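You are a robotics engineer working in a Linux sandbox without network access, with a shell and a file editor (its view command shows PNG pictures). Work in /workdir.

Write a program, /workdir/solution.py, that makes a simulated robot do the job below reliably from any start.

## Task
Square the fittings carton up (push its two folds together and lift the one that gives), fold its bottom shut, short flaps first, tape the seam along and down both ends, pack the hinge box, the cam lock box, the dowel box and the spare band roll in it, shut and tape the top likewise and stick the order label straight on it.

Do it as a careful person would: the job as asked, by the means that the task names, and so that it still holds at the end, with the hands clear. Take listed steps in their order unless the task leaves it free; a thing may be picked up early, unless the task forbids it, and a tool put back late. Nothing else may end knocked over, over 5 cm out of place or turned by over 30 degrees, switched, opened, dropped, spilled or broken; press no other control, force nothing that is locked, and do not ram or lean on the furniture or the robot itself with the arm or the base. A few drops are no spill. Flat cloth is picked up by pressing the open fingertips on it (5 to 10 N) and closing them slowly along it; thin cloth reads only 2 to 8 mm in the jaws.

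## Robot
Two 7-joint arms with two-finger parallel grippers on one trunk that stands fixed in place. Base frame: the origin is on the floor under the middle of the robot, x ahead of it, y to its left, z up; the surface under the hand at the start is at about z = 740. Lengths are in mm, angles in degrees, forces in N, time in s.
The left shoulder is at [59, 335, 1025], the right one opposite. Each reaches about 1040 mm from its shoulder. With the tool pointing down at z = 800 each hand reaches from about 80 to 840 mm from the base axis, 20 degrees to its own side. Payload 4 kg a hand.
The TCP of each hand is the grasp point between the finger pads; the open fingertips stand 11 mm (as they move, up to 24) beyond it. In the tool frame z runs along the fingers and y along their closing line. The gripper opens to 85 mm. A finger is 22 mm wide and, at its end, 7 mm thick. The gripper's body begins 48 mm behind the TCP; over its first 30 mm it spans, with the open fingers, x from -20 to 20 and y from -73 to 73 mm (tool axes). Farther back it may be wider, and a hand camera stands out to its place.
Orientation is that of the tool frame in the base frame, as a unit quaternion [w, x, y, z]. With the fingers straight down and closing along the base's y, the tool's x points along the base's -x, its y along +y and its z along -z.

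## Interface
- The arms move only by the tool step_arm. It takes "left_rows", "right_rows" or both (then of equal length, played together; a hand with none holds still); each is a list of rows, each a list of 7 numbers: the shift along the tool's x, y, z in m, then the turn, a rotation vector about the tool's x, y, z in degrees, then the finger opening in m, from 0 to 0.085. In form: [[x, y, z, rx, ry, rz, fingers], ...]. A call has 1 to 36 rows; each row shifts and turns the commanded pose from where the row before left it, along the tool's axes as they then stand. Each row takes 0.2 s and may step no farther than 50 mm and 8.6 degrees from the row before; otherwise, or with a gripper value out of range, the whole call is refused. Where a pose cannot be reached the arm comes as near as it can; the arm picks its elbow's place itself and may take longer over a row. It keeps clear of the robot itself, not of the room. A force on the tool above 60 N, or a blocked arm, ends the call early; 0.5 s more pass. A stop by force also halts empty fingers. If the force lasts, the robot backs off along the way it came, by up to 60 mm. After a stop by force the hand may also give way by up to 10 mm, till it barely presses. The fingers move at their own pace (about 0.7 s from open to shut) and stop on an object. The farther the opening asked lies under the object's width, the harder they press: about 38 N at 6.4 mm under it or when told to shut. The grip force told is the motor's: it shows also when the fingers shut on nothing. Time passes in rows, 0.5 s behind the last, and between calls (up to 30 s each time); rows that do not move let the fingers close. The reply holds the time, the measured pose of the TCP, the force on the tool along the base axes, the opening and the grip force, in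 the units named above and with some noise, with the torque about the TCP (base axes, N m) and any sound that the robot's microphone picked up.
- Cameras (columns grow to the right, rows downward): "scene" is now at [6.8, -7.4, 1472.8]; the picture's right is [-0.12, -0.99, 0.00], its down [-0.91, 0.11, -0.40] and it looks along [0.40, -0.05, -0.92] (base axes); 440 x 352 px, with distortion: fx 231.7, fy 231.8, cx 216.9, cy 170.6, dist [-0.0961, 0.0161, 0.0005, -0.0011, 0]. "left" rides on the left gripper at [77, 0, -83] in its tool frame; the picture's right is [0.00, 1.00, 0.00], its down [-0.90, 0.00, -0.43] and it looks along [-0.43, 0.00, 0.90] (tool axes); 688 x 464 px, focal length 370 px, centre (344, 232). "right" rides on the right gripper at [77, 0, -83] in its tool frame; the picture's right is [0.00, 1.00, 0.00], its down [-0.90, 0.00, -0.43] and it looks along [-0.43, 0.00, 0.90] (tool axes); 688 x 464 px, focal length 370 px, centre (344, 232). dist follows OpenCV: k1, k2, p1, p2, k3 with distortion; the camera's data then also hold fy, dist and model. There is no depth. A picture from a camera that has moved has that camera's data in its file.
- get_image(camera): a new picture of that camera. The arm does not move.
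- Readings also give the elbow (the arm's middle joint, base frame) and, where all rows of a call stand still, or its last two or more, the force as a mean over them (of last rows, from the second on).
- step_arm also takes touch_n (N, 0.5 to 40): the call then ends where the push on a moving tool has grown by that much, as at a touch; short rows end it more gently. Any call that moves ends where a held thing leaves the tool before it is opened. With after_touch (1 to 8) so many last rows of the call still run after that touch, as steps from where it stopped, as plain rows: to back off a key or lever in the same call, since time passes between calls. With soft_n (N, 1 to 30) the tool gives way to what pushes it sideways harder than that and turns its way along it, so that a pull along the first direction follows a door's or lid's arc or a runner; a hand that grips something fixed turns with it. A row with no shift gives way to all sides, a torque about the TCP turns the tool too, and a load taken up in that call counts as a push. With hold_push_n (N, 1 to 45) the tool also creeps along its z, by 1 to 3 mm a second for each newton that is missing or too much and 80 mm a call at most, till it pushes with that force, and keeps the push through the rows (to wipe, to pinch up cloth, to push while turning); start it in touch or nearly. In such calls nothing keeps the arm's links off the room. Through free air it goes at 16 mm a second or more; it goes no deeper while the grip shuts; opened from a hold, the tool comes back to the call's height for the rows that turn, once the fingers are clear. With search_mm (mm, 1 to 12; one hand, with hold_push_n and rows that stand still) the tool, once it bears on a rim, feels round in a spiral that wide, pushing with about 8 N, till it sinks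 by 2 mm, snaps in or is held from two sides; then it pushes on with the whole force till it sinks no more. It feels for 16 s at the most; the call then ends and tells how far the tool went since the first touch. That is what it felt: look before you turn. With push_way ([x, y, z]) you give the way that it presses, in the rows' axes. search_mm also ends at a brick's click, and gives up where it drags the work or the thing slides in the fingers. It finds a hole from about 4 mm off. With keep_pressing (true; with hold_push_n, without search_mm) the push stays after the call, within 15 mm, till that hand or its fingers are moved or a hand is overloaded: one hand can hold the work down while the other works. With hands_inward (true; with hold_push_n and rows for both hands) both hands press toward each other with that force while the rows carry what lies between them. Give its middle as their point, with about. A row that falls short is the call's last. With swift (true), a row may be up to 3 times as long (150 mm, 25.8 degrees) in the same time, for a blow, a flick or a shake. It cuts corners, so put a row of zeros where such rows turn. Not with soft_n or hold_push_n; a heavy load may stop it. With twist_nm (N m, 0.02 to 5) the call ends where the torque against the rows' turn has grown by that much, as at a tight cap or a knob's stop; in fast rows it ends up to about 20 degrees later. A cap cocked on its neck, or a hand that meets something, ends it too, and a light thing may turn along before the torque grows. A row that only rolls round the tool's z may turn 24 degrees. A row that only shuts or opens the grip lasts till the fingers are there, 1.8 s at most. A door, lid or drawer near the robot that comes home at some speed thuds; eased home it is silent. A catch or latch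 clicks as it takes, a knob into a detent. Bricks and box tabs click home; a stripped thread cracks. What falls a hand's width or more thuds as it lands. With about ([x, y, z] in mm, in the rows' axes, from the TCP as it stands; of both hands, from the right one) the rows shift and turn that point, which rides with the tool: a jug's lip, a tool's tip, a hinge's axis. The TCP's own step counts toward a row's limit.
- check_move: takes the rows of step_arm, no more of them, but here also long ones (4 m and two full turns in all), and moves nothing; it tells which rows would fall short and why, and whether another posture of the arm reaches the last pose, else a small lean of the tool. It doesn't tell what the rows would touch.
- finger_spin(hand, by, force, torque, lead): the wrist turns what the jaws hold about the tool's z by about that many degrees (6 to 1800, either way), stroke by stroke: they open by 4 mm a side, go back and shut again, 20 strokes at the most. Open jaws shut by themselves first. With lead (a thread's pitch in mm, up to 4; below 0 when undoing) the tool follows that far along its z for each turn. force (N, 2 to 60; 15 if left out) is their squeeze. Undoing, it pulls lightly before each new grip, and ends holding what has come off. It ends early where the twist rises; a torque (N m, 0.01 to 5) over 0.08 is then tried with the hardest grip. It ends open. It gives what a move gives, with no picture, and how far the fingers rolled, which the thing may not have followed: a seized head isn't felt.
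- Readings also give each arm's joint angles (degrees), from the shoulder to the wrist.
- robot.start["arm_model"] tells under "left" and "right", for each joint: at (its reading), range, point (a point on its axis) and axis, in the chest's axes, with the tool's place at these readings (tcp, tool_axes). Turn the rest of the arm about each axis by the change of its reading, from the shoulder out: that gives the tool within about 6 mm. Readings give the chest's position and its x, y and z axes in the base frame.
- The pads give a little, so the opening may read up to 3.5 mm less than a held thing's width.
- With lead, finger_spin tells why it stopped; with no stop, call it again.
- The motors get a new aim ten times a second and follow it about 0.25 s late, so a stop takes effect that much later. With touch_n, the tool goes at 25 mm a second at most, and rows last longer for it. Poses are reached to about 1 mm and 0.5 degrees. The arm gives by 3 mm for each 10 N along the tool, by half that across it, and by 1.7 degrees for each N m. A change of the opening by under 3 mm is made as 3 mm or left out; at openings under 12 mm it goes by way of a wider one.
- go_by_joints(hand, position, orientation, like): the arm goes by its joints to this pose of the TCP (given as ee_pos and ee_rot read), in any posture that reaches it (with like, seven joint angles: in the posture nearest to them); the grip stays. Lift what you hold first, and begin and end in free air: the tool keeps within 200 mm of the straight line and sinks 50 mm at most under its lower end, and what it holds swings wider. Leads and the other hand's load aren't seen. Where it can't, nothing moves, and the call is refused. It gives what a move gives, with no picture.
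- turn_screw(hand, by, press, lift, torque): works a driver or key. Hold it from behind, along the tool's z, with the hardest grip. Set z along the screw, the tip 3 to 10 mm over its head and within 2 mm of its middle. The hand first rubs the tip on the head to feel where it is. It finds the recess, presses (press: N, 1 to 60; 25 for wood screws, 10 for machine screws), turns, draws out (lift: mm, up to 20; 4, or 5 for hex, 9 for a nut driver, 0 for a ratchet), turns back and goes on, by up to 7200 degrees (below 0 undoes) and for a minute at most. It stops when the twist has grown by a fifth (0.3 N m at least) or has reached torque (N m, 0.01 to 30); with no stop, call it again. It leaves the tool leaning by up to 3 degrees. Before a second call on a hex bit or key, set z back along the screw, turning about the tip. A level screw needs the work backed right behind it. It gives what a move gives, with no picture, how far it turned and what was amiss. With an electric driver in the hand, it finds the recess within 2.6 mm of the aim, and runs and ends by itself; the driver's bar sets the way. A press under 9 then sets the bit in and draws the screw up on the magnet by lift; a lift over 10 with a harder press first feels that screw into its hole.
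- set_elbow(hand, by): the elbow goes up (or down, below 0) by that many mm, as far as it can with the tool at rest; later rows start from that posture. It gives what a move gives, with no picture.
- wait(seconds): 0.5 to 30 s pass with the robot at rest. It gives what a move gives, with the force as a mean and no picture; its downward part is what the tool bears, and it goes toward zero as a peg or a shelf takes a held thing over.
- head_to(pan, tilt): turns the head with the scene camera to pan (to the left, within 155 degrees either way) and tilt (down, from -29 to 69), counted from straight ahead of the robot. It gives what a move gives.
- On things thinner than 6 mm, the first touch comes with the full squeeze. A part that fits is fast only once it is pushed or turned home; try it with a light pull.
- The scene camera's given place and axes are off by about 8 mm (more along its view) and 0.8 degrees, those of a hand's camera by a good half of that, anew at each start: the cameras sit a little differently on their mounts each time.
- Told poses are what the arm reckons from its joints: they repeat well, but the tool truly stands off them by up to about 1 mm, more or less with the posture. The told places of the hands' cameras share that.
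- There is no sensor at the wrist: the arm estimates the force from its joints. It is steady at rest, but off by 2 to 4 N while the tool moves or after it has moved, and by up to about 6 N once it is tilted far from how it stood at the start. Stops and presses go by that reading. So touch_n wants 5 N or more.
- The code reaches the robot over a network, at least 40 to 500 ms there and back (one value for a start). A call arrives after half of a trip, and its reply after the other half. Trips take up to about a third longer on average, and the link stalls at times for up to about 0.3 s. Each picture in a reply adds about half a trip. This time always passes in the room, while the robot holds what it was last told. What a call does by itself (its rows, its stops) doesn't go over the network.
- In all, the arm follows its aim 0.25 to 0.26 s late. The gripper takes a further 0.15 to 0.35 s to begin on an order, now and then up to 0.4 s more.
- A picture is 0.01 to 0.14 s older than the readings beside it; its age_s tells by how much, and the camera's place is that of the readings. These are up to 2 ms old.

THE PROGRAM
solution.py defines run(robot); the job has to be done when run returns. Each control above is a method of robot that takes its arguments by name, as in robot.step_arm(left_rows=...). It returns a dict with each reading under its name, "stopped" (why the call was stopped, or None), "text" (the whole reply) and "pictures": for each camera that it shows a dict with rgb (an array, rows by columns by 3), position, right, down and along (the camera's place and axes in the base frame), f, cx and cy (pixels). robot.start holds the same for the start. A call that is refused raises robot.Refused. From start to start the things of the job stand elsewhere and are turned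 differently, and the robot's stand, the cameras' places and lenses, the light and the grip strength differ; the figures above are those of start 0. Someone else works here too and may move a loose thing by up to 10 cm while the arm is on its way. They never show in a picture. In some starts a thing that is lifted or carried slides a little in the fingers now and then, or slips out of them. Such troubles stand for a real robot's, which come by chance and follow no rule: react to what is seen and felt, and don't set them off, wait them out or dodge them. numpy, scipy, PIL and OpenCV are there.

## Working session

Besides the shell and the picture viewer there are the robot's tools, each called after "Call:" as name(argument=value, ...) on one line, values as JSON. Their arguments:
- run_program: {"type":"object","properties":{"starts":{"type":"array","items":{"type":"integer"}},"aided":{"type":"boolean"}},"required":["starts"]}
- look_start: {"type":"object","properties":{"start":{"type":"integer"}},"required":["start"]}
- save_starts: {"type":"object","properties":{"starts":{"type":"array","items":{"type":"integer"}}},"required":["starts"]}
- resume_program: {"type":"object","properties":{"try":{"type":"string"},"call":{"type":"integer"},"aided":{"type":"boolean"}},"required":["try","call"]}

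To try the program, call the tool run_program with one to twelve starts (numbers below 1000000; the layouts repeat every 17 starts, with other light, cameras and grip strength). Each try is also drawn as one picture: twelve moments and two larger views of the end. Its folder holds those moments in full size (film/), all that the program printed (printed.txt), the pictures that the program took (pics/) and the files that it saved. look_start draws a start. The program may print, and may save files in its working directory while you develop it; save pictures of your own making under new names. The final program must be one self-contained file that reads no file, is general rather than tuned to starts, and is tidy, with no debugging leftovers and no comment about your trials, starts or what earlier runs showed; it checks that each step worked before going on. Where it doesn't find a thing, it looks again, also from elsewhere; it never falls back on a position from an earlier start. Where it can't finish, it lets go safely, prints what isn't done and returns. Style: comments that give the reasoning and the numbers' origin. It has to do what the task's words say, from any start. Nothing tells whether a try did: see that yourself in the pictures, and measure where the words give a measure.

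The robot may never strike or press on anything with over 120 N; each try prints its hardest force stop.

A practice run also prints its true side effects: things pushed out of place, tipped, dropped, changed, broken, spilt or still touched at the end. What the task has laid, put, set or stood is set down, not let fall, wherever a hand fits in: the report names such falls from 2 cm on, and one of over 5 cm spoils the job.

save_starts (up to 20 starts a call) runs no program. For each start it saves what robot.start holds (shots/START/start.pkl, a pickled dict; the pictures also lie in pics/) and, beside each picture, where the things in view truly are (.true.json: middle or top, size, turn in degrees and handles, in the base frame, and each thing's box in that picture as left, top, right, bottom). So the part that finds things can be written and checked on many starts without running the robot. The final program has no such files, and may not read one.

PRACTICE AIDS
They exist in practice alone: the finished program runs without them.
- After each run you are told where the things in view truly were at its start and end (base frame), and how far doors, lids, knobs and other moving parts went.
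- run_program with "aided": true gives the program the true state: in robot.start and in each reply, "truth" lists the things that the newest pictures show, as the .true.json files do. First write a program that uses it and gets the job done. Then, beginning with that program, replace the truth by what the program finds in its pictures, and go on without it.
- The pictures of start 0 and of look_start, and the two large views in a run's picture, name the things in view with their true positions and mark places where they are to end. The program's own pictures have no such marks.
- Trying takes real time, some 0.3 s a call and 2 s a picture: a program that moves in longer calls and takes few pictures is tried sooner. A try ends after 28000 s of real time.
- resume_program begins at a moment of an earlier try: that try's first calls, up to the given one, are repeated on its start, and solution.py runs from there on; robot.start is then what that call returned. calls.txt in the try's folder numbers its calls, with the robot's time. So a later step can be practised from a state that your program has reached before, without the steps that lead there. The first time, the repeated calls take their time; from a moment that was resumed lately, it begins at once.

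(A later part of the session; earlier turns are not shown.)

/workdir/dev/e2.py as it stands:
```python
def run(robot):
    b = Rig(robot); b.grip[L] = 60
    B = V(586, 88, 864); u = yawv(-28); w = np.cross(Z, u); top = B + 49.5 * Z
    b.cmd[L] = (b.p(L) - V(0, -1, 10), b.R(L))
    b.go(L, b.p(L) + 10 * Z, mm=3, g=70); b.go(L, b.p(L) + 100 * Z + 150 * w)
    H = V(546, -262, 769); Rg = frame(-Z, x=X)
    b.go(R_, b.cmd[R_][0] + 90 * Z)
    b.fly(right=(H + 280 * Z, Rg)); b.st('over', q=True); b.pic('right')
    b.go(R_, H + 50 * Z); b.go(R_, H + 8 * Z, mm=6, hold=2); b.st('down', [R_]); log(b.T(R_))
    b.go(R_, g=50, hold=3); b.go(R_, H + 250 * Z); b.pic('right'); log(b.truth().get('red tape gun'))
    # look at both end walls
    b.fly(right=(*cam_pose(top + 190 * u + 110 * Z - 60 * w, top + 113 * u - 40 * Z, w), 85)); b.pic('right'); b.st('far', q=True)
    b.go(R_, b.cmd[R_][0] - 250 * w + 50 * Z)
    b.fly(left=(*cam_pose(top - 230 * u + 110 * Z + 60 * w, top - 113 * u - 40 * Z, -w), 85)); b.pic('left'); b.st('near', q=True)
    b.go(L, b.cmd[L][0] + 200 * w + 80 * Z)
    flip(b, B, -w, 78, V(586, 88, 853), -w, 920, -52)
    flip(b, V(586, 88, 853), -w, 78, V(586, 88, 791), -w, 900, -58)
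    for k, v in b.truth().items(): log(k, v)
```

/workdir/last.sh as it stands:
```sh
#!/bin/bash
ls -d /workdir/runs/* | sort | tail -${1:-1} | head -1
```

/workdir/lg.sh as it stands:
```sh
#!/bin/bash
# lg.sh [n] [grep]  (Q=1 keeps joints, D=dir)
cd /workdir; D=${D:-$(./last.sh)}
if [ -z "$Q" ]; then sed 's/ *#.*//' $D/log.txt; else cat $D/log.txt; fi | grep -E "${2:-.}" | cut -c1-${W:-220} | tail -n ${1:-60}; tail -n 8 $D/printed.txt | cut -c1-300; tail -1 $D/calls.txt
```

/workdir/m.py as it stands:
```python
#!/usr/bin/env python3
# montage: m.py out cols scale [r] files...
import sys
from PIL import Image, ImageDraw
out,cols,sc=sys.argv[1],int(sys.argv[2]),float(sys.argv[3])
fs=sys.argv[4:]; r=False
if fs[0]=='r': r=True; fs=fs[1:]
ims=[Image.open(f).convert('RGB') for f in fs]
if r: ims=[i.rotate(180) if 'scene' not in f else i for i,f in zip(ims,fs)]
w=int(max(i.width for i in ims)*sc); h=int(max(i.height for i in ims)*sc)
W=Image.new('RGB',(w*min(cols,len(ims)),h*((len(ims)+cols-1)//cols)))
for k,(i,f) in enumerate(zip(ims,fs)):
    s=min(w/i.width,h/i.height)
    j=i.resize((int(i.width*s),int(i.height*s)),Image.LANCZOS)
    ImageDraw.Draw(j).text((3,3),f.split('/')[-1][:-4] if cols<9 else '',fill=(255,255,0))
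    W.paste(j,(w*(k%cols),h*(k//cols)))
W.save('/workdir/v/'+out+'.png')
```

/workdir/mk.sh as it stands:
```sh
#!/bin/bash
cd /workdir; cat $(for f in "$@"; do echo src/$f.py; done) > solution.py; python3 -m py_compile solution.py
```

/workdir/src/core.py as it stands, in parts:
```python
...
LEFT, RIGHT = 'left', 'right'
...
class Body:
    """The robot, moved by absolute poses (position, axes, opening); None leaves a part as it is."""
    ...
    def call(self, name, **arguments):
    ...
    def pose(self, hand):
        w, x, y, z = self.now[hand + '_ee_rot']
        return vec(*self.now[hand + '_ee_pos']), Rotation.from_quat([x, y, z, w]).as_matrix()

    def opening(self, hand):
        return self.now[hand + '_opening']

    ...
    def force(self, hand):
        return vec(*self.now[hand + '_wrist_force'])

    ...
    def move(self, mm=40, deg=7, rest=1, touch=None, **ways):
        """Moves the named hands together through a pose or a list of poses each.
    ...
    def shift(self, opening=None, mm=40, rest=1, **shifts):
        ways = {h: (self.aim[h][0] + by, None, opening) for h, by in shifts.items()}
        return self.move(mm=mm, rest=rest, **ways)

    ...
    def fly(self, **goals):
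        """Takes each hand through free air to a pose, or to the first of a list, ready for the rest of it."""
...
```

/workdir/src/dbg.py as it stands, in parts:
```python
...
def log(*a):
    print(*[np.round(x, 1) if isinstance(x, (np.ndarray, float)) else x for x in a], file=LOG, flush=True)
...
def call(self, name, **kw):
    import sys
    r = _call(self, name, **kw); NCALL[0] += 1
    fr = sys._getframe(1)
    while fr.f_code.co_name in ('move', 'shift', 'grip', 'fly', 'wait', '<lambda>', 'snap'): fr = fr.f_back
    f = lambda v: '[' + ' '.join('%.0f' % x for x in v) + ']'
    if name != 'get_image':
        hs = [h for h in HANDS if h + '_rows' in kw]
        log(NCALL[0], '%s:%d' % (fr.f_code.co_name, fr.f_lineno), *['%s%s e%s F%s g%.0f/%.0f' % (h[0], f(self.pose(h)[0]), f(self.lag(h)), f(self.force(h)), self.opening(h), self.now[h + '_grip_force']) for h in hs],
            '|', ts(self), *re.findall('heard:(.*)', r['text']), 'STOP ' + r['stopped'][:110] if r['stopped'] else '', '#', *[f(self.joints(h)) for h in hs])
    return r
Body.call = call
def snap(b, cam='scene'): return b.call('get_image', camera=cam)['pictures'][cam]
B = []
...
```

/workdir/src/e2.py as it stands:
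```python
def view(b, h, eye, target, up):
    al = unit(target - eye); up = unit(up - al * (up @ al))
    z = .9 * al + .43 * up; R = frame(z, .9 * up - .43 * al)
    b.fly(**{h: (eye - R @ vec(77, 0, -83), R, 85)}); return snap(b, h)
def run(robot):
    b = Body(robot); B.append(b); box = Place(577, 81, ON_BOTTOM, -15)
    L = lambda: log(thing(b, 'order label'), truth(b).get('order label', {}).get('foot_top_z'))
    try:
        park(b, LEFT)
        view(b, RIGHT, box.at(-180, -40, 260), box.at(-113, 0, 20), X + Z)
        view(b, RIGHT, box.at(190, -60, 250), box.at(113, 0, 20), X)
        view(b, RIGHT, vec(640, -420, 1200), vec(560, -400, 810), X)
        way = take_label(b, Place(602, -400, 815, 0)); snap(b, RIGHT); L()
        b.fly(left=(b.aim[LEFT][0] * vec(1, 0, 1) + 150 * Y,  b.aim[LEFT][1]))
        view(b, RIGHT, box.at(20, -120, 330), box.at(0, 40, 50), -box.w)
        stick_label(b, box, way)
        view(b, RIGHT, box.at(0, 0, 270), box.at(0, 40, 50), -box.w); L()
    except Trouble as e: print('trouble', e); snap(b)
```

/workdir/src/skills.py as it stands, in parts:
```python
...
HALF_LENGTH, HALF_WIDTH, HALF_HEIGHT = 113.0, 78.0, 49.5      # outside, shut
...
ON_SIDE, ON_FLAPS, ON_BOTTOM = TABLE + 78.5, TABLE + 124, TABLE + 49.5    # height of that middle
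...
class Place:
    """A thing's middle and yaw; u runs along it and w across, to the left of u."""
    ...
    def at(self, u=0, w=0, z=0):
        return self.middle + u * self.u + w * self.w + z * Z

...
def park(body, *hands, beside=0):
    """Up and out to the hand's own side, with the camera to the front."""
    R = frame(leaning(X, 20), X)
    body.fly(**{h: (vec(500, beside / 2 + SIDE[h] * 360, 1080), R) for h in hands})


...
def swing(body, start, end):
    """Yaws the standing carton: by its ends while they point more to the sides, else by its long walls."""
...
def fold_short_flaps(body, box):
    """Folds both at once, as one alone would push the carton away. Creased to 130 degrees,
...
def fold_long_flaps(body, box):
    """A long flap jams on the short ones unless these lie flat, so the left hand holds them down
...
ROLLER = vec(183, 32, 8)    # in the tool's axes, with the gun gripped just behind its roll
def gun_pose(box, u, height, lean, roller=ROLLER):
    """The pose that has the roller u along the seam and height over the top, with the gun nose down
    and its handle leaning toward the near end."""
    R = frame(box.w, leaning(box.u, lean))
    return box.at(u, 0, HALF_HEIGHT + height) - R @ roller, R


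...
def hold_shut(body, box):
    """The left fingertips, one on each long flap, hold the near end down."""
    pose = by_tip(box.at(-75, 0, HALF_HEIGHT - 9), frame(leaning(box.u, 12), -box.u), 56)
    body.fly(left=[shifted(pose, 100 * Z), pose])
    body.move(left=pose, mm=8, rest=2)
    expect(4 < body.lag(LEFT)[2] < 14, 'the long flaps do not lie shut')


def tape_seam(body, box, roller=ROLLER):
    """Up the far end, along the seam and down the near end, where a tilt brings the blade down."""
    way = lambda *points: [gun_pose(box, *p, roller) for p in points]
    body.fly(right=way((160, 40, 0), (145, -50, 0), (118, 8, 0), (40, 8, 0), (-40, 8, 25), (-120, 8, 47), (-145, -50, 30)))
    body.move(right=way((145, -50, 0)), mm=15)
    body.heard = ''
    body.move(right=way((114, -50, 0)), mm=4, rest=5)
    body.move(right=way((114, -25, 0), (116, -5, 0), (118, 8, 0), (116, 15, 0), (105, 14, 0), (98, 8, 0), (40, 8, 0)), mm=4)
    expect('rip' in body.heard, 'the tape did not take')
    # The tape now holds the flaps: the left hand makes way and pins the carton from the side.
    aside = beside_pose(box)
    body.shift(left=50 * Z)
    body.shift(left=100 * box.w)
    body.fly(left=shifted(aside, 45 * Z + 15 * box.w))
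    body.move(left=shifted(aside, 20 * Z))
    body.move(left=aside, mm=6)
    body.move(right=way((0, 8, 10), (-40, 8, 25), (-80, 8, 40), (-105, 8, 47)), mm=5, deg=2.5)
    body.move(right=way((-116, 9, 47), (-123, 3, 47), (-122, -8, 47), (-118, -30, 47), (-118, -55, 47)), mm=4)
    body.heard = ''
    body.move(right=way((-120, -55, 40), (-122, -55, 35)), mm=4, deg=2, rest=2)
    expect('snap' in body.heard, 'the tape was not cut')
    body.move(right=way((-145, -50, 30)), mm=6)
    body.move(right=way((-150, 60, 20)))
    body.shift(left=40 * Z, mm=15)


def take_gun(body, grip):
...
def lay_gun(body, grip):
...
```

Call:
resume_program(try="036_start10", call=278, aided=true)

```text
start 10: the program ran to its end; ended at 825 s after 38 calls; force stops 0; side effects: none; picture: runs/039_start10/film.png
truly, at the start (base frame, mm): fittings carton middle [565.0, 115.0, 742.0], turned -90.0 degrees; hinge box middle [520.0, 476.0, 757.0], turned -166.0 degrees; fittings carton inside top [523.0, 115.0, 818.0], turned -90.0 degrees; cam lock box middle [757.0, 216.0, 755.0], turned 80.0 degrees; dowel box middle [703.0, 437.0, 756.0], turned 179.0 degrees; spare band roll middle [425.0, 279.0, 751.0], turned -145.0 degrees; order label middle [602.0, -400.0, 815.0], turned -90.0 degrees; fittings carton back bottom flap middle [479.0, -35.0, 751.0], turned to 0.0 degrees (shut 90.0, open 0.0); fittings carton back wall middle [565.0, -35.0, 751.0], turned to 178.0 degrees (shut 90.0, open 0.0); fittings carton left bottom flap middle [483.0, 150.0, 748.0], turned to 0.0 degrees (shut 90.0, open 0.0); red tape gun middle [588.0, -245.0, 769.0], turned 0.0 degrees; fittings carton back top flap middle [651.0, -35.0, 751.0], turned to 0.0 degrees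 (shut 90.0, open 0.0); fittings carton left wall middle [565.0, 150.0, 748.0], turned to 2.0 degrees (shut 90.0, open 0.0); fittings carton front bottom flap middle [479.0, 115.0, 742.0], turned to 0.0 degrees (shut 90.0, open 0.0); fittings carton left top flap middle [647.0, 150.0, 748.0], turned to 0.0 degrees (shut 90.0, open 0.0); fittings carton front top flap middle [651.0, 115.0, 742.0], turned to 0.0 degrees (shut 90.0, open 0.0)
truly, at the end (base frame, mm): fittings carton middle [596.0, 155.0, 790.0], turned -15.0 degrees; order label middle [585.0, 118.0, 840.0], turned -104.0 degrees; fittings carton front top flap middle [587.0, 118.0, 838.0], turned to 90.3 degrees (shut 90.0, open 0.0); fittings carton left top flap middle [505.0, 99.0, 834.0], turned to 90.0 degrees (shut 90.0, open 0.0); fittings carton back top flap middle [567.0, 43.0, 838.0], turned to 90.2 degrees (shut 90.0, open 0.0); fittings carton right top flap middle [648.0, 62.0, 834.0], turned to 90.0 degrees (shut 90.0, open 0.0); fittings carton left wall middle [469.0, 109.0, 790.0], turned to 90.0 degrees (shut 90.0, open 0.0); fittings carton back wall middle [557.0, 6.0, 790.0], turned to 90.0 degrees (shut 90.0, open 0.0); fittings carton right wall middle [685.0, 52.0, 790.0], turned to 90.0 degrees (shut 90.0, open 0.0); carton leaflet middle [899.0, 20.0, 873.0], turned -90.0 degrees; red tape gun middle [618.0, -286.0, 769.0], turned 14.0 degrees
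truly, parts that move: fittings carton back bottom flap turns from 90 (shut) to 0 (open) degrees: 0 at the start, 0 to 0 on the way, 0 at the end; fittings carton back wall turns from 90 (shut) to 0 (open) degrees: 178 at the start, 90 to 178 on the way, 90 at the end; fittings carton left bottom flap turns from 90 (shut) to 0 (open) degrees: 0 at the start, 0 to 0 on the way, 0 at the end; fittings carton back top flap turns from 90 (shut) to 0 (open) degrees: 0 at the start, 0 to 90.3 on the way, 90.2 at the end; fittings carton left wall turns from 90 (shut) to 0 (open) degrees: 2 at the start, 2 to 90 on the way, 90 at the end; fittings carton front bottom flap turns from 90 (shut) to 0 (open) degrees: 0 at the start, 0 to 0 on the way, 0 at the end; fittings carton left top flap turns from 90 (shut) to 0 (open) degrees: 0 at the start, 0 to 90 on the way, 90 at the end; fittings carton front top flap turns from 90 (shut) to 0 (open) degrees: 0 at the start, 0 to 90.3 on the way, 90.3 at the end
trouble the right hand did not get where it was sent
```

```bash
cd /workdir; Q=1 W=400 ./lg.sh 40 | sed 's/| [-0-9,]* y[-0-9]* t90.* T [-0-9. ]*/|/' | cut -c1-190; ./m.py a 3 .75 $(ls $(./last.sh)/pics/*.png | tail -12)
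```

```text
1 park:381 l[499 359 1081] e[-1 -1 1] F[0 -2 -1] g60/0 |# [-42 6 -41 99 4 56 0]
2 view:853 r[392 96 936] e[-1 -0 -1] F[2 -1 1] g85/0 |# [68 29 -6 108 68 46 -123]
4 view:853 r[687 5 947] e[1 -0 -0] F[1 0 -1] g85/0 |# [7 52 -40 57 23 59 -39]
6 view:853 r[584 -414 1103] e[-1 1 2] F[2 0 -0] g85/0 |# [-41 27 -48 72 18 75 -4]
8 take_label:704 l[548 -318 956] e[-1 -0 1] F[-1 3 -1] g30/0 |# [28 60 -26 89 35 -42 91]
9 take_label:705 l[550 -320 835] e[1 -3 10] F[1 -0 8] g29/0 |# [30 74 -23 84 36 -50 95]
10 take_label:706 l[569 -363 834] e[3 1 16] F[-1 5 15] g30/0 |# [33 76 -23 74 36 -43 92]
11 take_label:707 l[569 -364 828] e[2 0 10] F[-1 4 8] g0/21 |# [33 77 -23 73 36 -44 92]
12 take_label:709 l[547 -364 844] e[0 0 0] F[-0 1 -2] g0/21 |# [34 75 -24 78 33 -46 95]
13 take_label:710 l[507 -364 963] e[1 0 0] F[-1 1 -3] g0/22 |# [36 59 -25 88 25 -42 96]
order [540, -401, 950] y-90.0 t18 [937.0, 964.0]
15 run:863 l[506 150 965] e[-0 0 1] F[1 2 -1] g0/21 |# [-27 47 -13 124 91 -72 80]
16 view:853 r[583 41 1041] e[2 -0 -1] F[1 1 -0] g85/0 |# [29 54 -19 24 10 102 -143]
18 stick_label:722 l[562 164 961] e[-1 -0 -1] F[-0 2 -1] g0/22 |# [-23 53 -11 96 110 -80 57]
19 stick_label:723 l[562 164 892] e[0 -0 0] F[-2 3 -2] g0/22 |# [-23 61 -11 95 110 -78 63]
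20 stick_label:724 l[562 164 855] e[0 -0 3] F[0 3 3] g0/21 |# [-23 66 -11 93 110 -77 67]
22 stick_label:726 r[596 94 971] e[0 -0 0] F[1 1 0] g0/17 |# [22 47 -25 57 6 63 -144]
23 stick_label:727 r[596 94 881] e[0 -0 0] F[2 1 -1] g0/17 |# [21 51 -25 65 8 51 -144]
24 stick_label:728 r[596 94 865] e[1 1 9] F[-1 -3 12] g0/20 |# [21 52 -24 66 8 48 -143]
25 stick_label:730 l[563 163 862] e[0 -1 3] F[0 1 0] g16/0 |# [-23 65 -11 94 110 -77 66]
27 stick_label:732 l[559 208 868] e[0 -0 2] F[-0 1 -1] g16/0 |# [-26 64 -8 92 113 -82 64]
29 stick_label:734 l[554 267 959] e[1 0 1] F[-1 0 -2] g16/0 |# [-31 55 -7 90 117 -90 55]
30 stick_label:735 r[596 93 951] e[-0 -1 -0] F[2 -0 -0] g0/16 |# [21 48 -25 59 7 60 -144]
32 stick_label:738 r[549 101 865] e[0 -0 0] F[1 0 1] g0/19 |# [23 48 -24 76 8 43 -147]
33 stick_label:738 r[555 121 866] e[0 0 0] F[2 0 1] g0/19 |# [25 50 -22 72 7 45 -147]
34 stick_label:738 r[560 140 866] e[0 1 0] F[-0 0 1] g0/19 |# [27 52 -23 67 9 47 -149]
35 stick_label:738 r[560 140 874] e[0 1 -0] F[-0 0 -1] g0/17 |# [27 51 -23 67 8 48 -149]
36 stick_label:739 r[559 140 955] e[-1 1 0] F[1 0 -0] g0/17 |# [28 46 -23 60 6 59 -149]
37 view:853 r[549 95 941] e[-42 -37 -18] F[1 0 -1] g85/0 |# [43 70 -12 7 18 113 -148]
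trouble the right hand did not get where it was sent
316 825.1 s get_image
```

View /workdir/v/a.png

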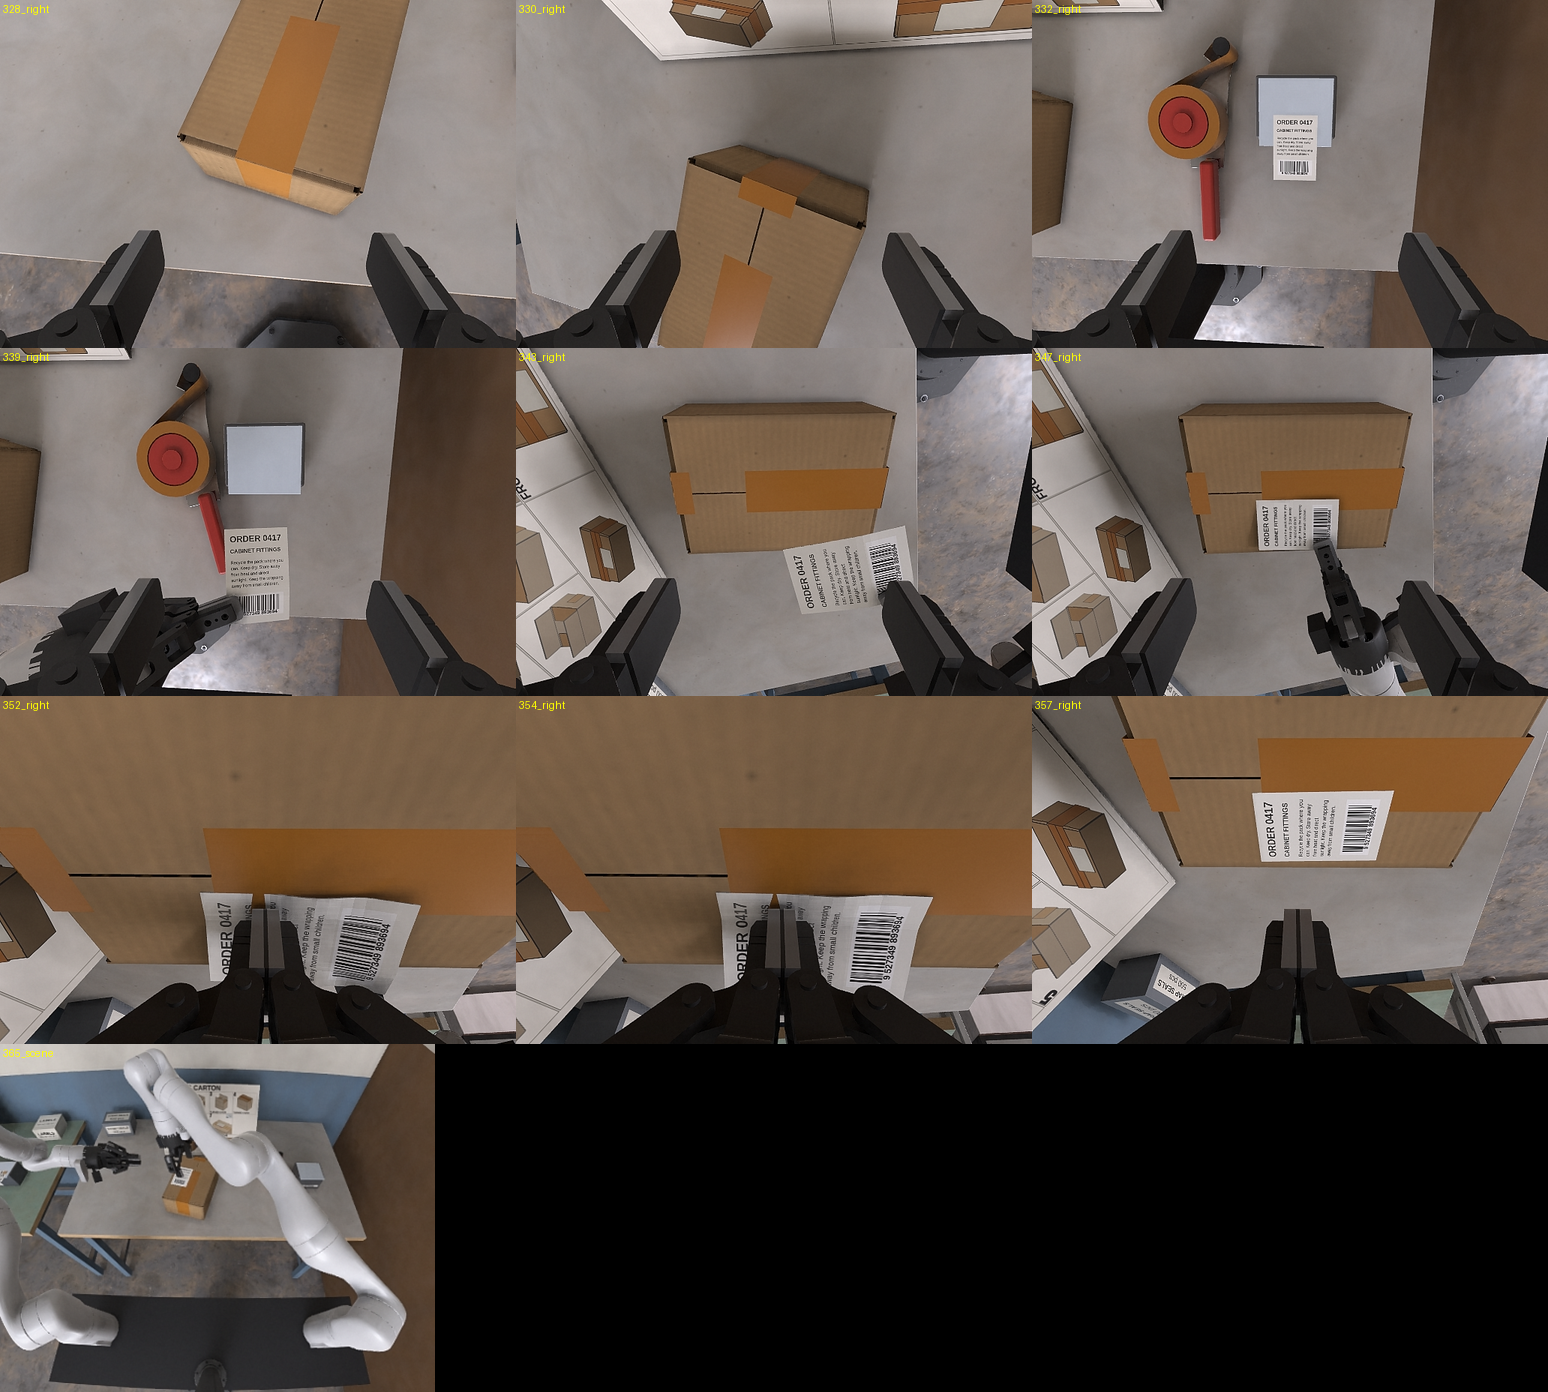

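```bash
cd /workdir
grep -h 'tape_seam' runs/031_start10/log.txt | sed 's/ *#.*//; s/|.*T [-0-9. ]*//' | cut -c1-110 | head -5; sed -n 248,253p runs/036_start10/calls.txt
python3 - <<'E'
s=open('/workdir/src/e2.py').read()
s=s[:s.index('def run')]+'''def where(b, box):
    p, R = b.pose(RIGHT); r = p + R @ ROLLER - box.at(z=HALF_HEIGHT); F = b.force(RIGHT)
    log('  at u%.1f w%.1f h%.1f Fu%.1f Fz%.1f' % (r @ box.u, r @ box.w, r[2], F @ box.u, F[2]), R.T @ b.now['right_wrist_torque'], 'g', b.opening(RIGHT), b.heard); b.heard = ''
def run(robot):
    b = Body(robot); B.append(b); box = Place(577, 81, ON_BOTTOM, -15)
    way = lambda *points: [gun_pose(box, *p) for p in points]
    try:
        b.aim[RIGHT] = (*b.pose(RIGHT), 0); b.aim[LEFT] = (b.pose(LEFT)[0] - 7 * Z, b.pose(LEFT)[1], 56)
        b.call('head_to', pan=0, tilt=45)
        b.carrying.add(RIGHT); snap(b, RIGHT); b.shift(right=300 * Z)
        b.fly(right=way((160, 40, 0), (145, -50, 0), (118, 8, 0), (40, 8, 0), (-40, 8, 25), (-120, 8, 47), (-145, -50, 30)))
        b.move(right=way((145, -50, 0)), mm=15); where(b, box); snap(b, RIGHT); snap(b)
        for p in ((130, -50), (122, -50), (114, -50), (114, -38), (114, -25), (115, -15), (116, -5), (117, 2), (118, 8), (116, 15), (110, 14.5), (105, 14), (98, 8), (90, 8), (80, 8), (70, 8), (60, 8), (50, 8), (40, 8)):
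            b.move(right=way((*p, 0)), mm=4); where(b, box)
        snap(b); snap(b, RIGHT)
    except Trouble as e: print('trouble', e); snap(b)
'''
open('/workdir/src/e2.py','w').write(s)
E
./mk.sh core skills plan job0 dbg e2
```

```text
75 tape_seam:578 r[758 23 1137] e[-1 0 1] F[0 -0 -5] g22 
77 tape_seam:579 r[744 26 1046] e[0 -1 -0] F[1 -1 -4] g22 
78 tape_seam:581 r[717 32 1047] e[3 -3 0] F[6 -2 -4] g22 
79 tape_seam:582 r[656 50 1109] e[-1 0 4] F[3 -2 3] g22 rip, rip, rip, rip
80 tape_seam:582 r[641 54 1109] e[-1 0 4] F[3 -1 3] g22 
248 642.6 s step_arm
249 644.5 s step_arm
250 646.9 s step_arm
251 647.1 s get_image
252 652.9 s step_arm
253 655.3 s go_by_joints
```

Call:
resume_program(try="036_start10", call=249)

```text
start 10: the program ran to its end; ended at 683 s after 28 calls; force stops 1, the hardest at 84 N; side effects: none; picture: runs/040_start10/film.png
truly, at the start (base frame, mm): fittings carton middle [565.0, 115.0, 742.0], turned -90.0 degrees; hinge box middle [520.0, 476.0, 757.0], turned -166.0 degrees; fittings carton inside top [523.0, 115.0, 818.0], turned -90.0 degrees; cam lock box middle [757.0, 216.0, 755.0], turned 80.0 degrees; dowel box middle [703.0, 437.0, 756.0], turned 179.0 degrees; spare band roll middle [425.0, 279.0, 751.0], turned -145.0 degrees; order label middle [602.0, -400.0, 815.0], turned -90.0 degrees; fittings carton back bottom flap middle [479.0, -35.0, 751.0], turned to 0.0 degrees (shut 90.0, open 0.0); fittings carton back wall middle [565.0, -35.0, 751.0], turned to 178.0 degrees (shut 90.0, open 0.0); fittings carton left bottom flap middle [483.0, 150.0, 748.0], turned to 0.0 degrees (shut 90.0, open 0.0); red tape gun middle [588.0, -245.0, 769.0], turned 0.0 degrees; fittings carton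 back top flap middle [651.0, -35.0, 751.0], turned to 0.0 degrees (shut 90.0, open 0.0); fittings carton left wall middle [565.0, 150.0, 748.0], turned to 2.0 degrees (shut 90.0, open 0.0); fittings carton front bottom flap middle [479.0, 115.0, 742.0], turned to 0.0 degrees (shut 90.0, open 0.0); fittings carton left top flap middle [647.0, 150.0, 748.0], turned to 0.0 degrees (shut 90.0, open 0.0); fittings carton front top flap middle [651.0, 115.0, 742.0], turned to 0.0 degrees (shut 90.0, open 0.0)
truly, at the end (base frame, mm): fittings carton middle [663.0, 135.0, 790.0], turned -58.0 degrees; cam lock box middle [665.0, 78.0, 762.0], turned -58.0 degrees; order label middle [602.0, -400.0, 815.0], turned -90.0 degrees; fittings carton back top flap middle [534.0, 54.0, 876.0], turned to 1.5 degrees (shut 90.0, open 0.0); fittings carton left top flap middle [558.0, 159.0, 846.0], turned to 72.6 degrees (shut 90.0, open 0.0); fittings carton back wall middle [533.0, 54.0, 790.0], turned to 90.1 degrees (shut 90.0, open 0.0); fittings carton right top flap middle [638.0, 31.0, 843.0], turned to 75.9 degrees (shut 90.0, open 0.0); fittings carton front top flap middle [664.0, 136.0, 876.0], turned to -1.4 degrees (shut 90.0, open 0.0); fittings carton left wall middle [539.0, 189.0, 790.0], turned to 89.9 degrees (shut 90.0, open 0.0); fittings carton left bottom flap middle [559.0, 157.0, 745.0], turned to 89.7 degrees (shut 90.0, open 0.0); fittings carton right wall middle [657.0, 0.0, 790.0], turned to 89.9 degrees (shut 90.0, open 0.0); carton leaflet middle [899.0, 20.0, 873.0], turned -90.0 degrees; red tape gun middle [589.0, -246.0, 769.0], turned 0.0 degrees
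truly, parts that move: fittings carton back bottom flap turns from 90 (shut) to 0 (open) degrees: 0 at the start, 0 to 0 on the way, 0 at the end; fittings carton back wall turns from 90 (shut) to 0 (open) degrees: 178 at the start, 89.8 to 178 on the way, 90.1 at the end; fittings carton left bottom flap turns from 90 (shut) to 0 (open) degrees: 0 at the start, 0 to 89.9 on the way, 89.7 at the end; fittings carton back top flap turns from 90 (shut) to 0 (open) degrees: 0 at the start, 0 to 1.8 on the way, 1.5 at the end; fittings carton left wall turns from 90 (shut) to 0 (open) degrees: 2 at the start, 2 to 90.2 on the way, 89.9 at the end; fittings carton front bottom flap turns from 90 (shut) to 0 (open) degrees: 0 at the start, 0 to 90.2 on the way, 90.1 at the end; fittings carton left top flap turns from 90 (shut) to 0 (open) degrees: 0 at the start, 0 to 121.2 on the way, 72.6 at the end; fittings carton front top flap turns from 90 (shut) to 0 (open) degrees: 0 at the start, -3.7 to 10.1 on the way, -1.4 at the end
```

```bash
cd /workdir; ./lg.sh 40 '  at'; ./m.py a 3 .75 $(ls $(./last.sh)/pics/*.png | tail -5)
```

```text
  at u145.1 w0.8 h-50.0 Fu1.5 Fz0.1 [-0.8  0.2 -0.1] g 0.0 
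  at u130.5 w0.0 h-49.9 Fu1.7 Fz-0.3 [-0.8  0.1  0.1] g 0.0 
  at u122.4 w0.6 h-49.6 Fu1.4 Fz0.1 [-0.7  0.1  0.1] g 0.0 
  at u114.6 w-0.1 h-49.5 Fu2.0 Fz0.3 [-0.6  0.1  0.1] g 0.0 
  at u114.2 w0.3 h-37.4 Fu0.8 Fz0.8 [-0.5  0.4  0.1] g 0.0 
  at u114.1 w0.2 h-25.0 Fu1.7 Fz0.7 [-0.6  0.3  0.1] g 0.0 
  at u114.8 w0.0 h-14.6 Fu1.6 Fz0.7 [-0.6  0.4  0.1] g 0.0 
  at u115.4 w0.4 h-5.0 Fu2.1 Fz0.4 [-0.7  0.3  0.1] g 0.0 
  at u117.1 w0.3 h1.6 Fu2.4 Fz-0.3 [-0.8  0.1 -0. ] g 0.0 
  at u118.2 w0.4 h8.1 Fu2.8 Fz-0.2 [-0.8  0.2  0.1] g 0.0 
  at u115.4 w0.4 h14.7 Fu3.0 Fz0.2 [-0.8  0.2  0. ] g 0.0 
  at u110.2 w0.7 h14.2 Fu2.6 Fz0.2 [-0.8  0.2  0. ] g 0.0 
  at u105.2 w0.0 h14.4 Fu2.0 Fz0.4 [-0.8  0.2  0.1] g 0.0 
  at u98.1 w0.5 h8.0 Fu1.7 Fz0.4 [-0.8  0.2 -0. ] g 0.0 
  at u90.3 w0.7 h8.1 Fu2.0 Fz0.1 [-0.7  0.1  0.1] g 0.0 
  at u80.3 w0.8 h7.7 Fu2.2 Fz-0.1 [-0.8  0.2 -0. ] g 0.0 
  at u70.4 w0.1 h8.7 Fu1.6 Fz0.2 [-0.6  0.2  0.1] g 0.0 
  at u60.4 w0.3 h7.8 Fu1.8 Fz0.3 [-0.6  0.2  0.1] g 0.0 
  at u50.5 w0.3 h7.9 Fu1.6 Fz0.3 [-0.7  0.3  0.1] g 0.0 
  at u40.6 w0.5 h7.8 Fu1.1 Fz0.4 [-0.6  0.3  0.1] g 0.0 
277 683.0 s get_image
```

View /workdir/v/a.png

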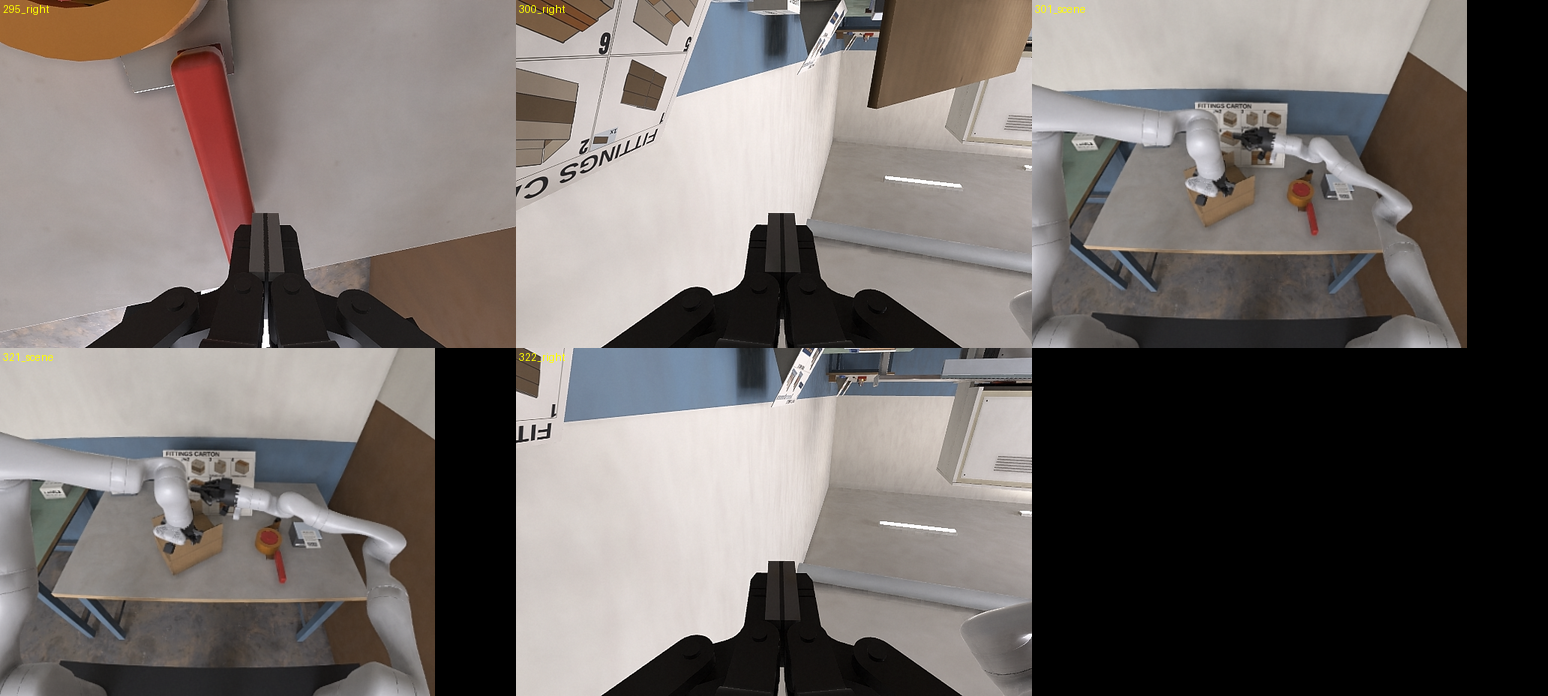

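```bash
cd /workdir
python3 - <<'E'
s=open('/workdir/src/e2.py').read()
s=s.replace("""        b.aim[RIGHT] = (*b.pose(RIGHT), 0); b.aim[LEFT] = (b.pose(LEFT)[0] - 7 * Z, b.pose(LEFT)[1], 56)
""","""        low = Place(575, 40, ON_BOTTOM, -90); box = Place(575, 80, ON_BOTTOM, -15); gun = Place(547, -263.5, 777, 0)
        fold_short_flaps(b, low); swing(b, low, box); fold_long_flaps(b, box); park(b, RIGHT); hold_shut(b, box); take_gun(b, gun)
""").replace("b.carrying.add(RIGHT); snap(b, RIGHT); b.shift(right=300 * Z)","snap(b, RIGHT)")
open('/workdir/src/e2.py','w').write(s)
E
./mk.sh core skills plan job0 dbg e2
```

```text
(no output)
```

Call:
resume_program(try="031_start10", call=134, aided=true)

```text
start 10: the program ran to its end; ended at 545 s after 67 calls; force stops 0; side effects: pk carton back top is still touched; pk carton front top is still touched; pk gun is still touched; picture: runs/041_start10/film.png
truly, at the start (base frame, mm): fittings carton middle [565.0, 115.0, 742.0], turned -90.0 degrees; hinge box middle [520.0, 476.0, 757.0], turned -166.0 degrees; fittings carton inside top [523.0, 115.0, 818.0], turned -90.0 degrees; cam lock box middle [757.0, 216.0, 755.0], turned 80.0 degrees; dowel box middle [703.0, 437.0, 756.0], turned 179.0 degrees; spare band roll middle [425.0, 279.0, 751.0], turned -145.0 degrees; order label middle [602.0, -400.0, 815.0], turned -90.0 degrees; fittings carton back bottom flap middle [479.0, -35.0, 751.0], turned to 0.0 degrees (shut 90.0, open 0.0); fittings carton back wall middle [565.0, -35.0, 751.0], turned to 178.0 degrees (shut 90.0, open 0.0); fittings carton left bottom flap middle [483.0, 150.0, 748.0], turned to 0.0 degrees (shut 90.0, open 0.0); red tape gun middle [588.0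, -245.0, 769.0], turned 0.0 degrees; fittings carton back top flap middle [651.0, -35.0, 751.0], turned to 0.0 degrees (shut 90.0, open 0.0); fittings carton left wall middle [565.0, 150.0, 748.0], turned to 2.0 degrees (shut 90.0, open 0.0); fittings carton front bottom flap middle [479.0, 115.0, 742.0], turned to 0.0 degrees (shut 90.0, open 0.0); fittings carton left top flap middle [647.0, 150.0, 748.0], turned to 0.0 degrees (shut 90.0, open 0.0); fittings carton front top flap middle [651.0, 115.0, 742.0], turned to 0.0 degrees (shut 90.0, open 0.0)
truly, at the end (base frame, mm): fittings carton middle [595.0, 153.0, 790.0], turned -15.0 degrees; hinge box middle [520.0, 476.0, 757.0], turned -166.0 degrees; cam lock box middle [757.0, 216.0, 755.0], turned 80.0 degrees; dowel box middle [703.0, 437.0, 756.0], turned 179.0 degrees; spare band roll middle [425.0, 279.0, 751.0], turned -145.0 degrees; order label middle [602.0, -400.0, 815.0], turned -90.0 degrees; fittings carton left top flap middle [503.0, 98.0, 834.0], turned to 90.0 degrees (shut 90.0, open 0.0); red tape gun middle [663.0, 59.0, 993.0], turned 78.0 degrees; fittings carton left wall middle [467.0, 108.0, 790.0], turned to 90.1 degrees (shut 90.0, open 0.0); fittings carton back top flap middle [564.0, 42.0, 838.0], turned to 90.3 degrees (shut 90.0, open 0.0); fittings carton front top flap middle [585.0, 116.0, 838.0], turned to 90.3 degrees (shut 90.0, open 0.0); fittings carton left bottom flap middle [503.0, 98.0, 745.0], turned to 89.7 degrees (shut 90.0, open 0.0); fittings carton back wall middle [554.0, 5.0, 790.0], turned to 89.9 degrees (shut 90.0, open 0.0); fittings carton right top flap middle [646.0, 60.0, 834.0], turned to 90.0 degrees (shut 90.0, open 0.0); fittings carton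 right wall middle [683.0, 50.0, 790.0], turned to 90.1 degrees (shut 90.0, open 0.0); carton leaflet middle [899.0, 20.0, 873.0], turned -90.0 degrees
truly, parts that move: fittings carton back bottom flap turns from 90 (shut) to 0 (open) degrees: 0 at the start, 0 to 0 on the way, 0 at the end; fittings carton back wall turns from 90 (shut) to 0 (open) degrees: 178 at the start, 89.9 to 178 on the way, 89.9 at the end; fittings carton left bottom flap turns from 90 (shut) to 0 (open) degrees: 0 at the start, 0 to 89.9 on the way, 89.7 at the end; fittings carton back top flap turns from 90 (shut) to 0 (open) degrees: 0 at the start, 0 to 90.6 on the way, 90.3 at the end; fittings carton left wall turns from 90 (shut) to 0 (open) degrees: 2 at the start, 2 to 90.1 on the way, 90.1 at the end; fittings carton front bottom flap turns from 90 (shut) to 0 (open) degrees: 0 at the start, 0 to 90.2 on the way, 90 at the end; fittings carton left top flap turns from 90 (shut) to 0 (open) degrees: 0 at the start, 0 to 126.7 on the way, 90 at the end; fittings carton front top flap turns from 90 (shut) to 0 (open) degrees: 0 at the start, 0 to 90.3 on the way, 90.3 at the end
```

```bash
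cd /workdir; ./lg.sh 40 '  at'; ./m.py a 3 .75 $(ls $(./last.sh)/pics/*.png | tail -5)
```

```text
  at u144.9 w0.4 h-50.8 Fu1.3 Fz-4.9 [-0.7  0.1  0.2] g 22.0 
  at u129.7 w0.5 h-50.3 Fu0.6 Fz-3.7 [-0.5  0.1  0.1] g 22.0 
  at u125.0 w0.3 h-50.4 Fu3.4 Fz-3.7 [-0.5  0.1 -0.3] g 22.0 
  at u123.1 w-0.7 h-50.2 Fu5.5 Fz-3.8 [-0.4  0.2 -0.7] g 22.4  rip
  at u122.1 w-0.9 h-39.0 Fu5.7 Fz-3.5 [-0.4  0.3 -0.8] g 22.4  snap, rip
  at u121.8 w-1.4 h-26.1 Fu7.2 Fz-3.9 [-0.7  0.3 -0.7] g 22.4 
  at u121.6 w-1.1 h-15.8 Fu4.7 Fz-4.9 [-0.5  0.1 -0.5] g 22.4  rip
  at u121.6 w-0.7 h-6.0 Fu5.4 Fz-4.7 [-0.7  0.2 -0.5] g 22.4 
  at u120.1 w0.4 h3.1 Fu4.0 Fz-2.7 [-0.6  0.2 -0.2] g 22.4 
  at u117.2 w0.1 h7.1 Fu1.8 Fz-3.8 [-0.6  0.3  0.2] g 22.0 
  at u115.4 w0.5 h14.4 Fu2.1 Fz-3.4 [-0.7  0.4  0.1] g 22.0 
  at u109.8 w0.3 h13.4 Fu1.7 Fz-4.0 [-0.7  0.2  0.1] g 22.0 
  at u104.7 w0.0 h13.6 Fu1.3 Fz-4.0 [-0.7  0.3  0.2] g 22.0 
  at u97.8 w1.3 h12.3 Fu2.3 Fz4.6 [-0.7  0.3  0.3] g 22.0  rip
  at u90.2 w1.1 h12.1 Fu3.3 Fz5.8 [-0.8  0.4  0.3] g 22.0  rip
  at u80.2 w1.0 h12.3 Fu2.6 Fz4.0 [-0.7  0.2  0.2] g 22.0 
  at u70.1 w0.8 h12.2 Fu2.5 Fz5.2 [-0.6  0.3  0.2] g 22.0  rip
  at u59.4 w1.1 h12.3 Fu3.3 Fz5.0 [-0.8  0.2  0.2] g 22.0 
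  at u49.8 w1.5 h12.2 Fu3.2 Fz4.7 [-0.8  0.3  0.3] g 22.0  rip
  at u39.9 w1.6 h12.3 Fu2.9 Fz3.7 [-0.7  0.1  0.3] g 22.0 
201 544.6 s get_image
```

View /workdir/v/a.png

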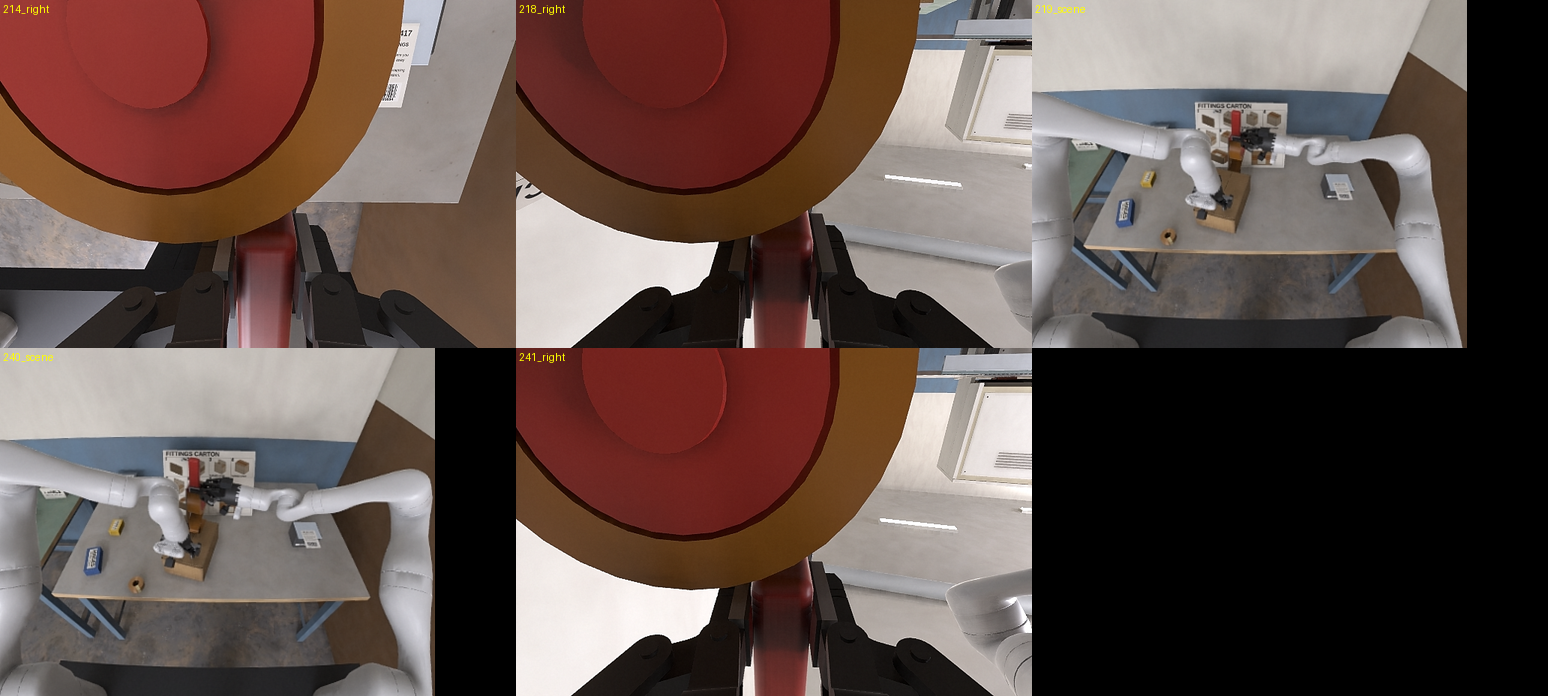

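```bash
cd /workdir && python3 - <<'E'
s=open('/workdir/src/skills.py').read()
s=s.replace("def tape_seam(body, box, roller=ROLLER):","def tape_seam(body, box, roller=ROLLER, start=-50, end=-55):")
s=s.replace("way((145, -50, 0)), mm=15","way((145, start, 0)), mm=15").replace("way((114, -50, 0)), mm=4","way((114, start, 0)), mm=4").replace("(114, -25, 0), (116, -5, 0)","(114, -20, 0), (116, -5, 0)")
s=s.replace("(-118, -55, 47)), mm=4)","(-118, end, 47)), mm=4)").replace("way((-120, -55, 40), (-122, -55, 35))","way((-120, end, 40), (-122, end, 35))").replace("way((-145, -50, 30)), mm=6","way((-145, end, 30)), mm=6")
open('/workdir/src/skills.py','w').write(s)
s=open('/workdir/src/dbg.py').read()
s=s.replace("    return r\nBody.call","    if 'heard' in r['text'] and RAW: log('   RAW', r['text'][max(0, r['text'].index('heard') - 60):][:200].replace('\\n', ' / '))\n    return r\nRAW = 0\nBody.call")
open('/workdir/src/dbg.py','w').write(s)
s=open('/workdir/src/e2.py').read()
s=s[:s.index('def run')]+'''RAW = 1
def ends(b, box):
    park(b, LEFT)
    view(b, RIGHT, box.at(-250, -60, 200), box.at(-113, 0, 0), X + Z)
    view(b, RIGHT, box.at(0, -60, 330), box.at(0, 0, 50), X)
    view(b, RIGHT, box.at(215, -90, 230), box.at(113, 0, 0), X)
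    park(b, RIGHT)
def run(robot):
    b = Body(robot); B.append(b)
    try:
        low = Place(575, 40, ON_BOTTOM, -90); box = Place(575, 80, ON_BOTTOM, -15); gun = Place(547, -263.5, 777, 0)
        fold_short_flaps(b, low); swing(b, low, box); fold_long_flaps(b, box); ends(b, box); hold_shut(b, box); take_gun(b, gun)
        tape_seam(b, box, start=-33, end=-42); lay_gun(b, gun); ends(b, box)
    except Trouble as e: print('trouble', e); snap(b)
'''
open('/workdir/src/e2.py','w').write(s)
E
./mk.sh core skills plan job0 dbg e2
```

```text
(no output)
```

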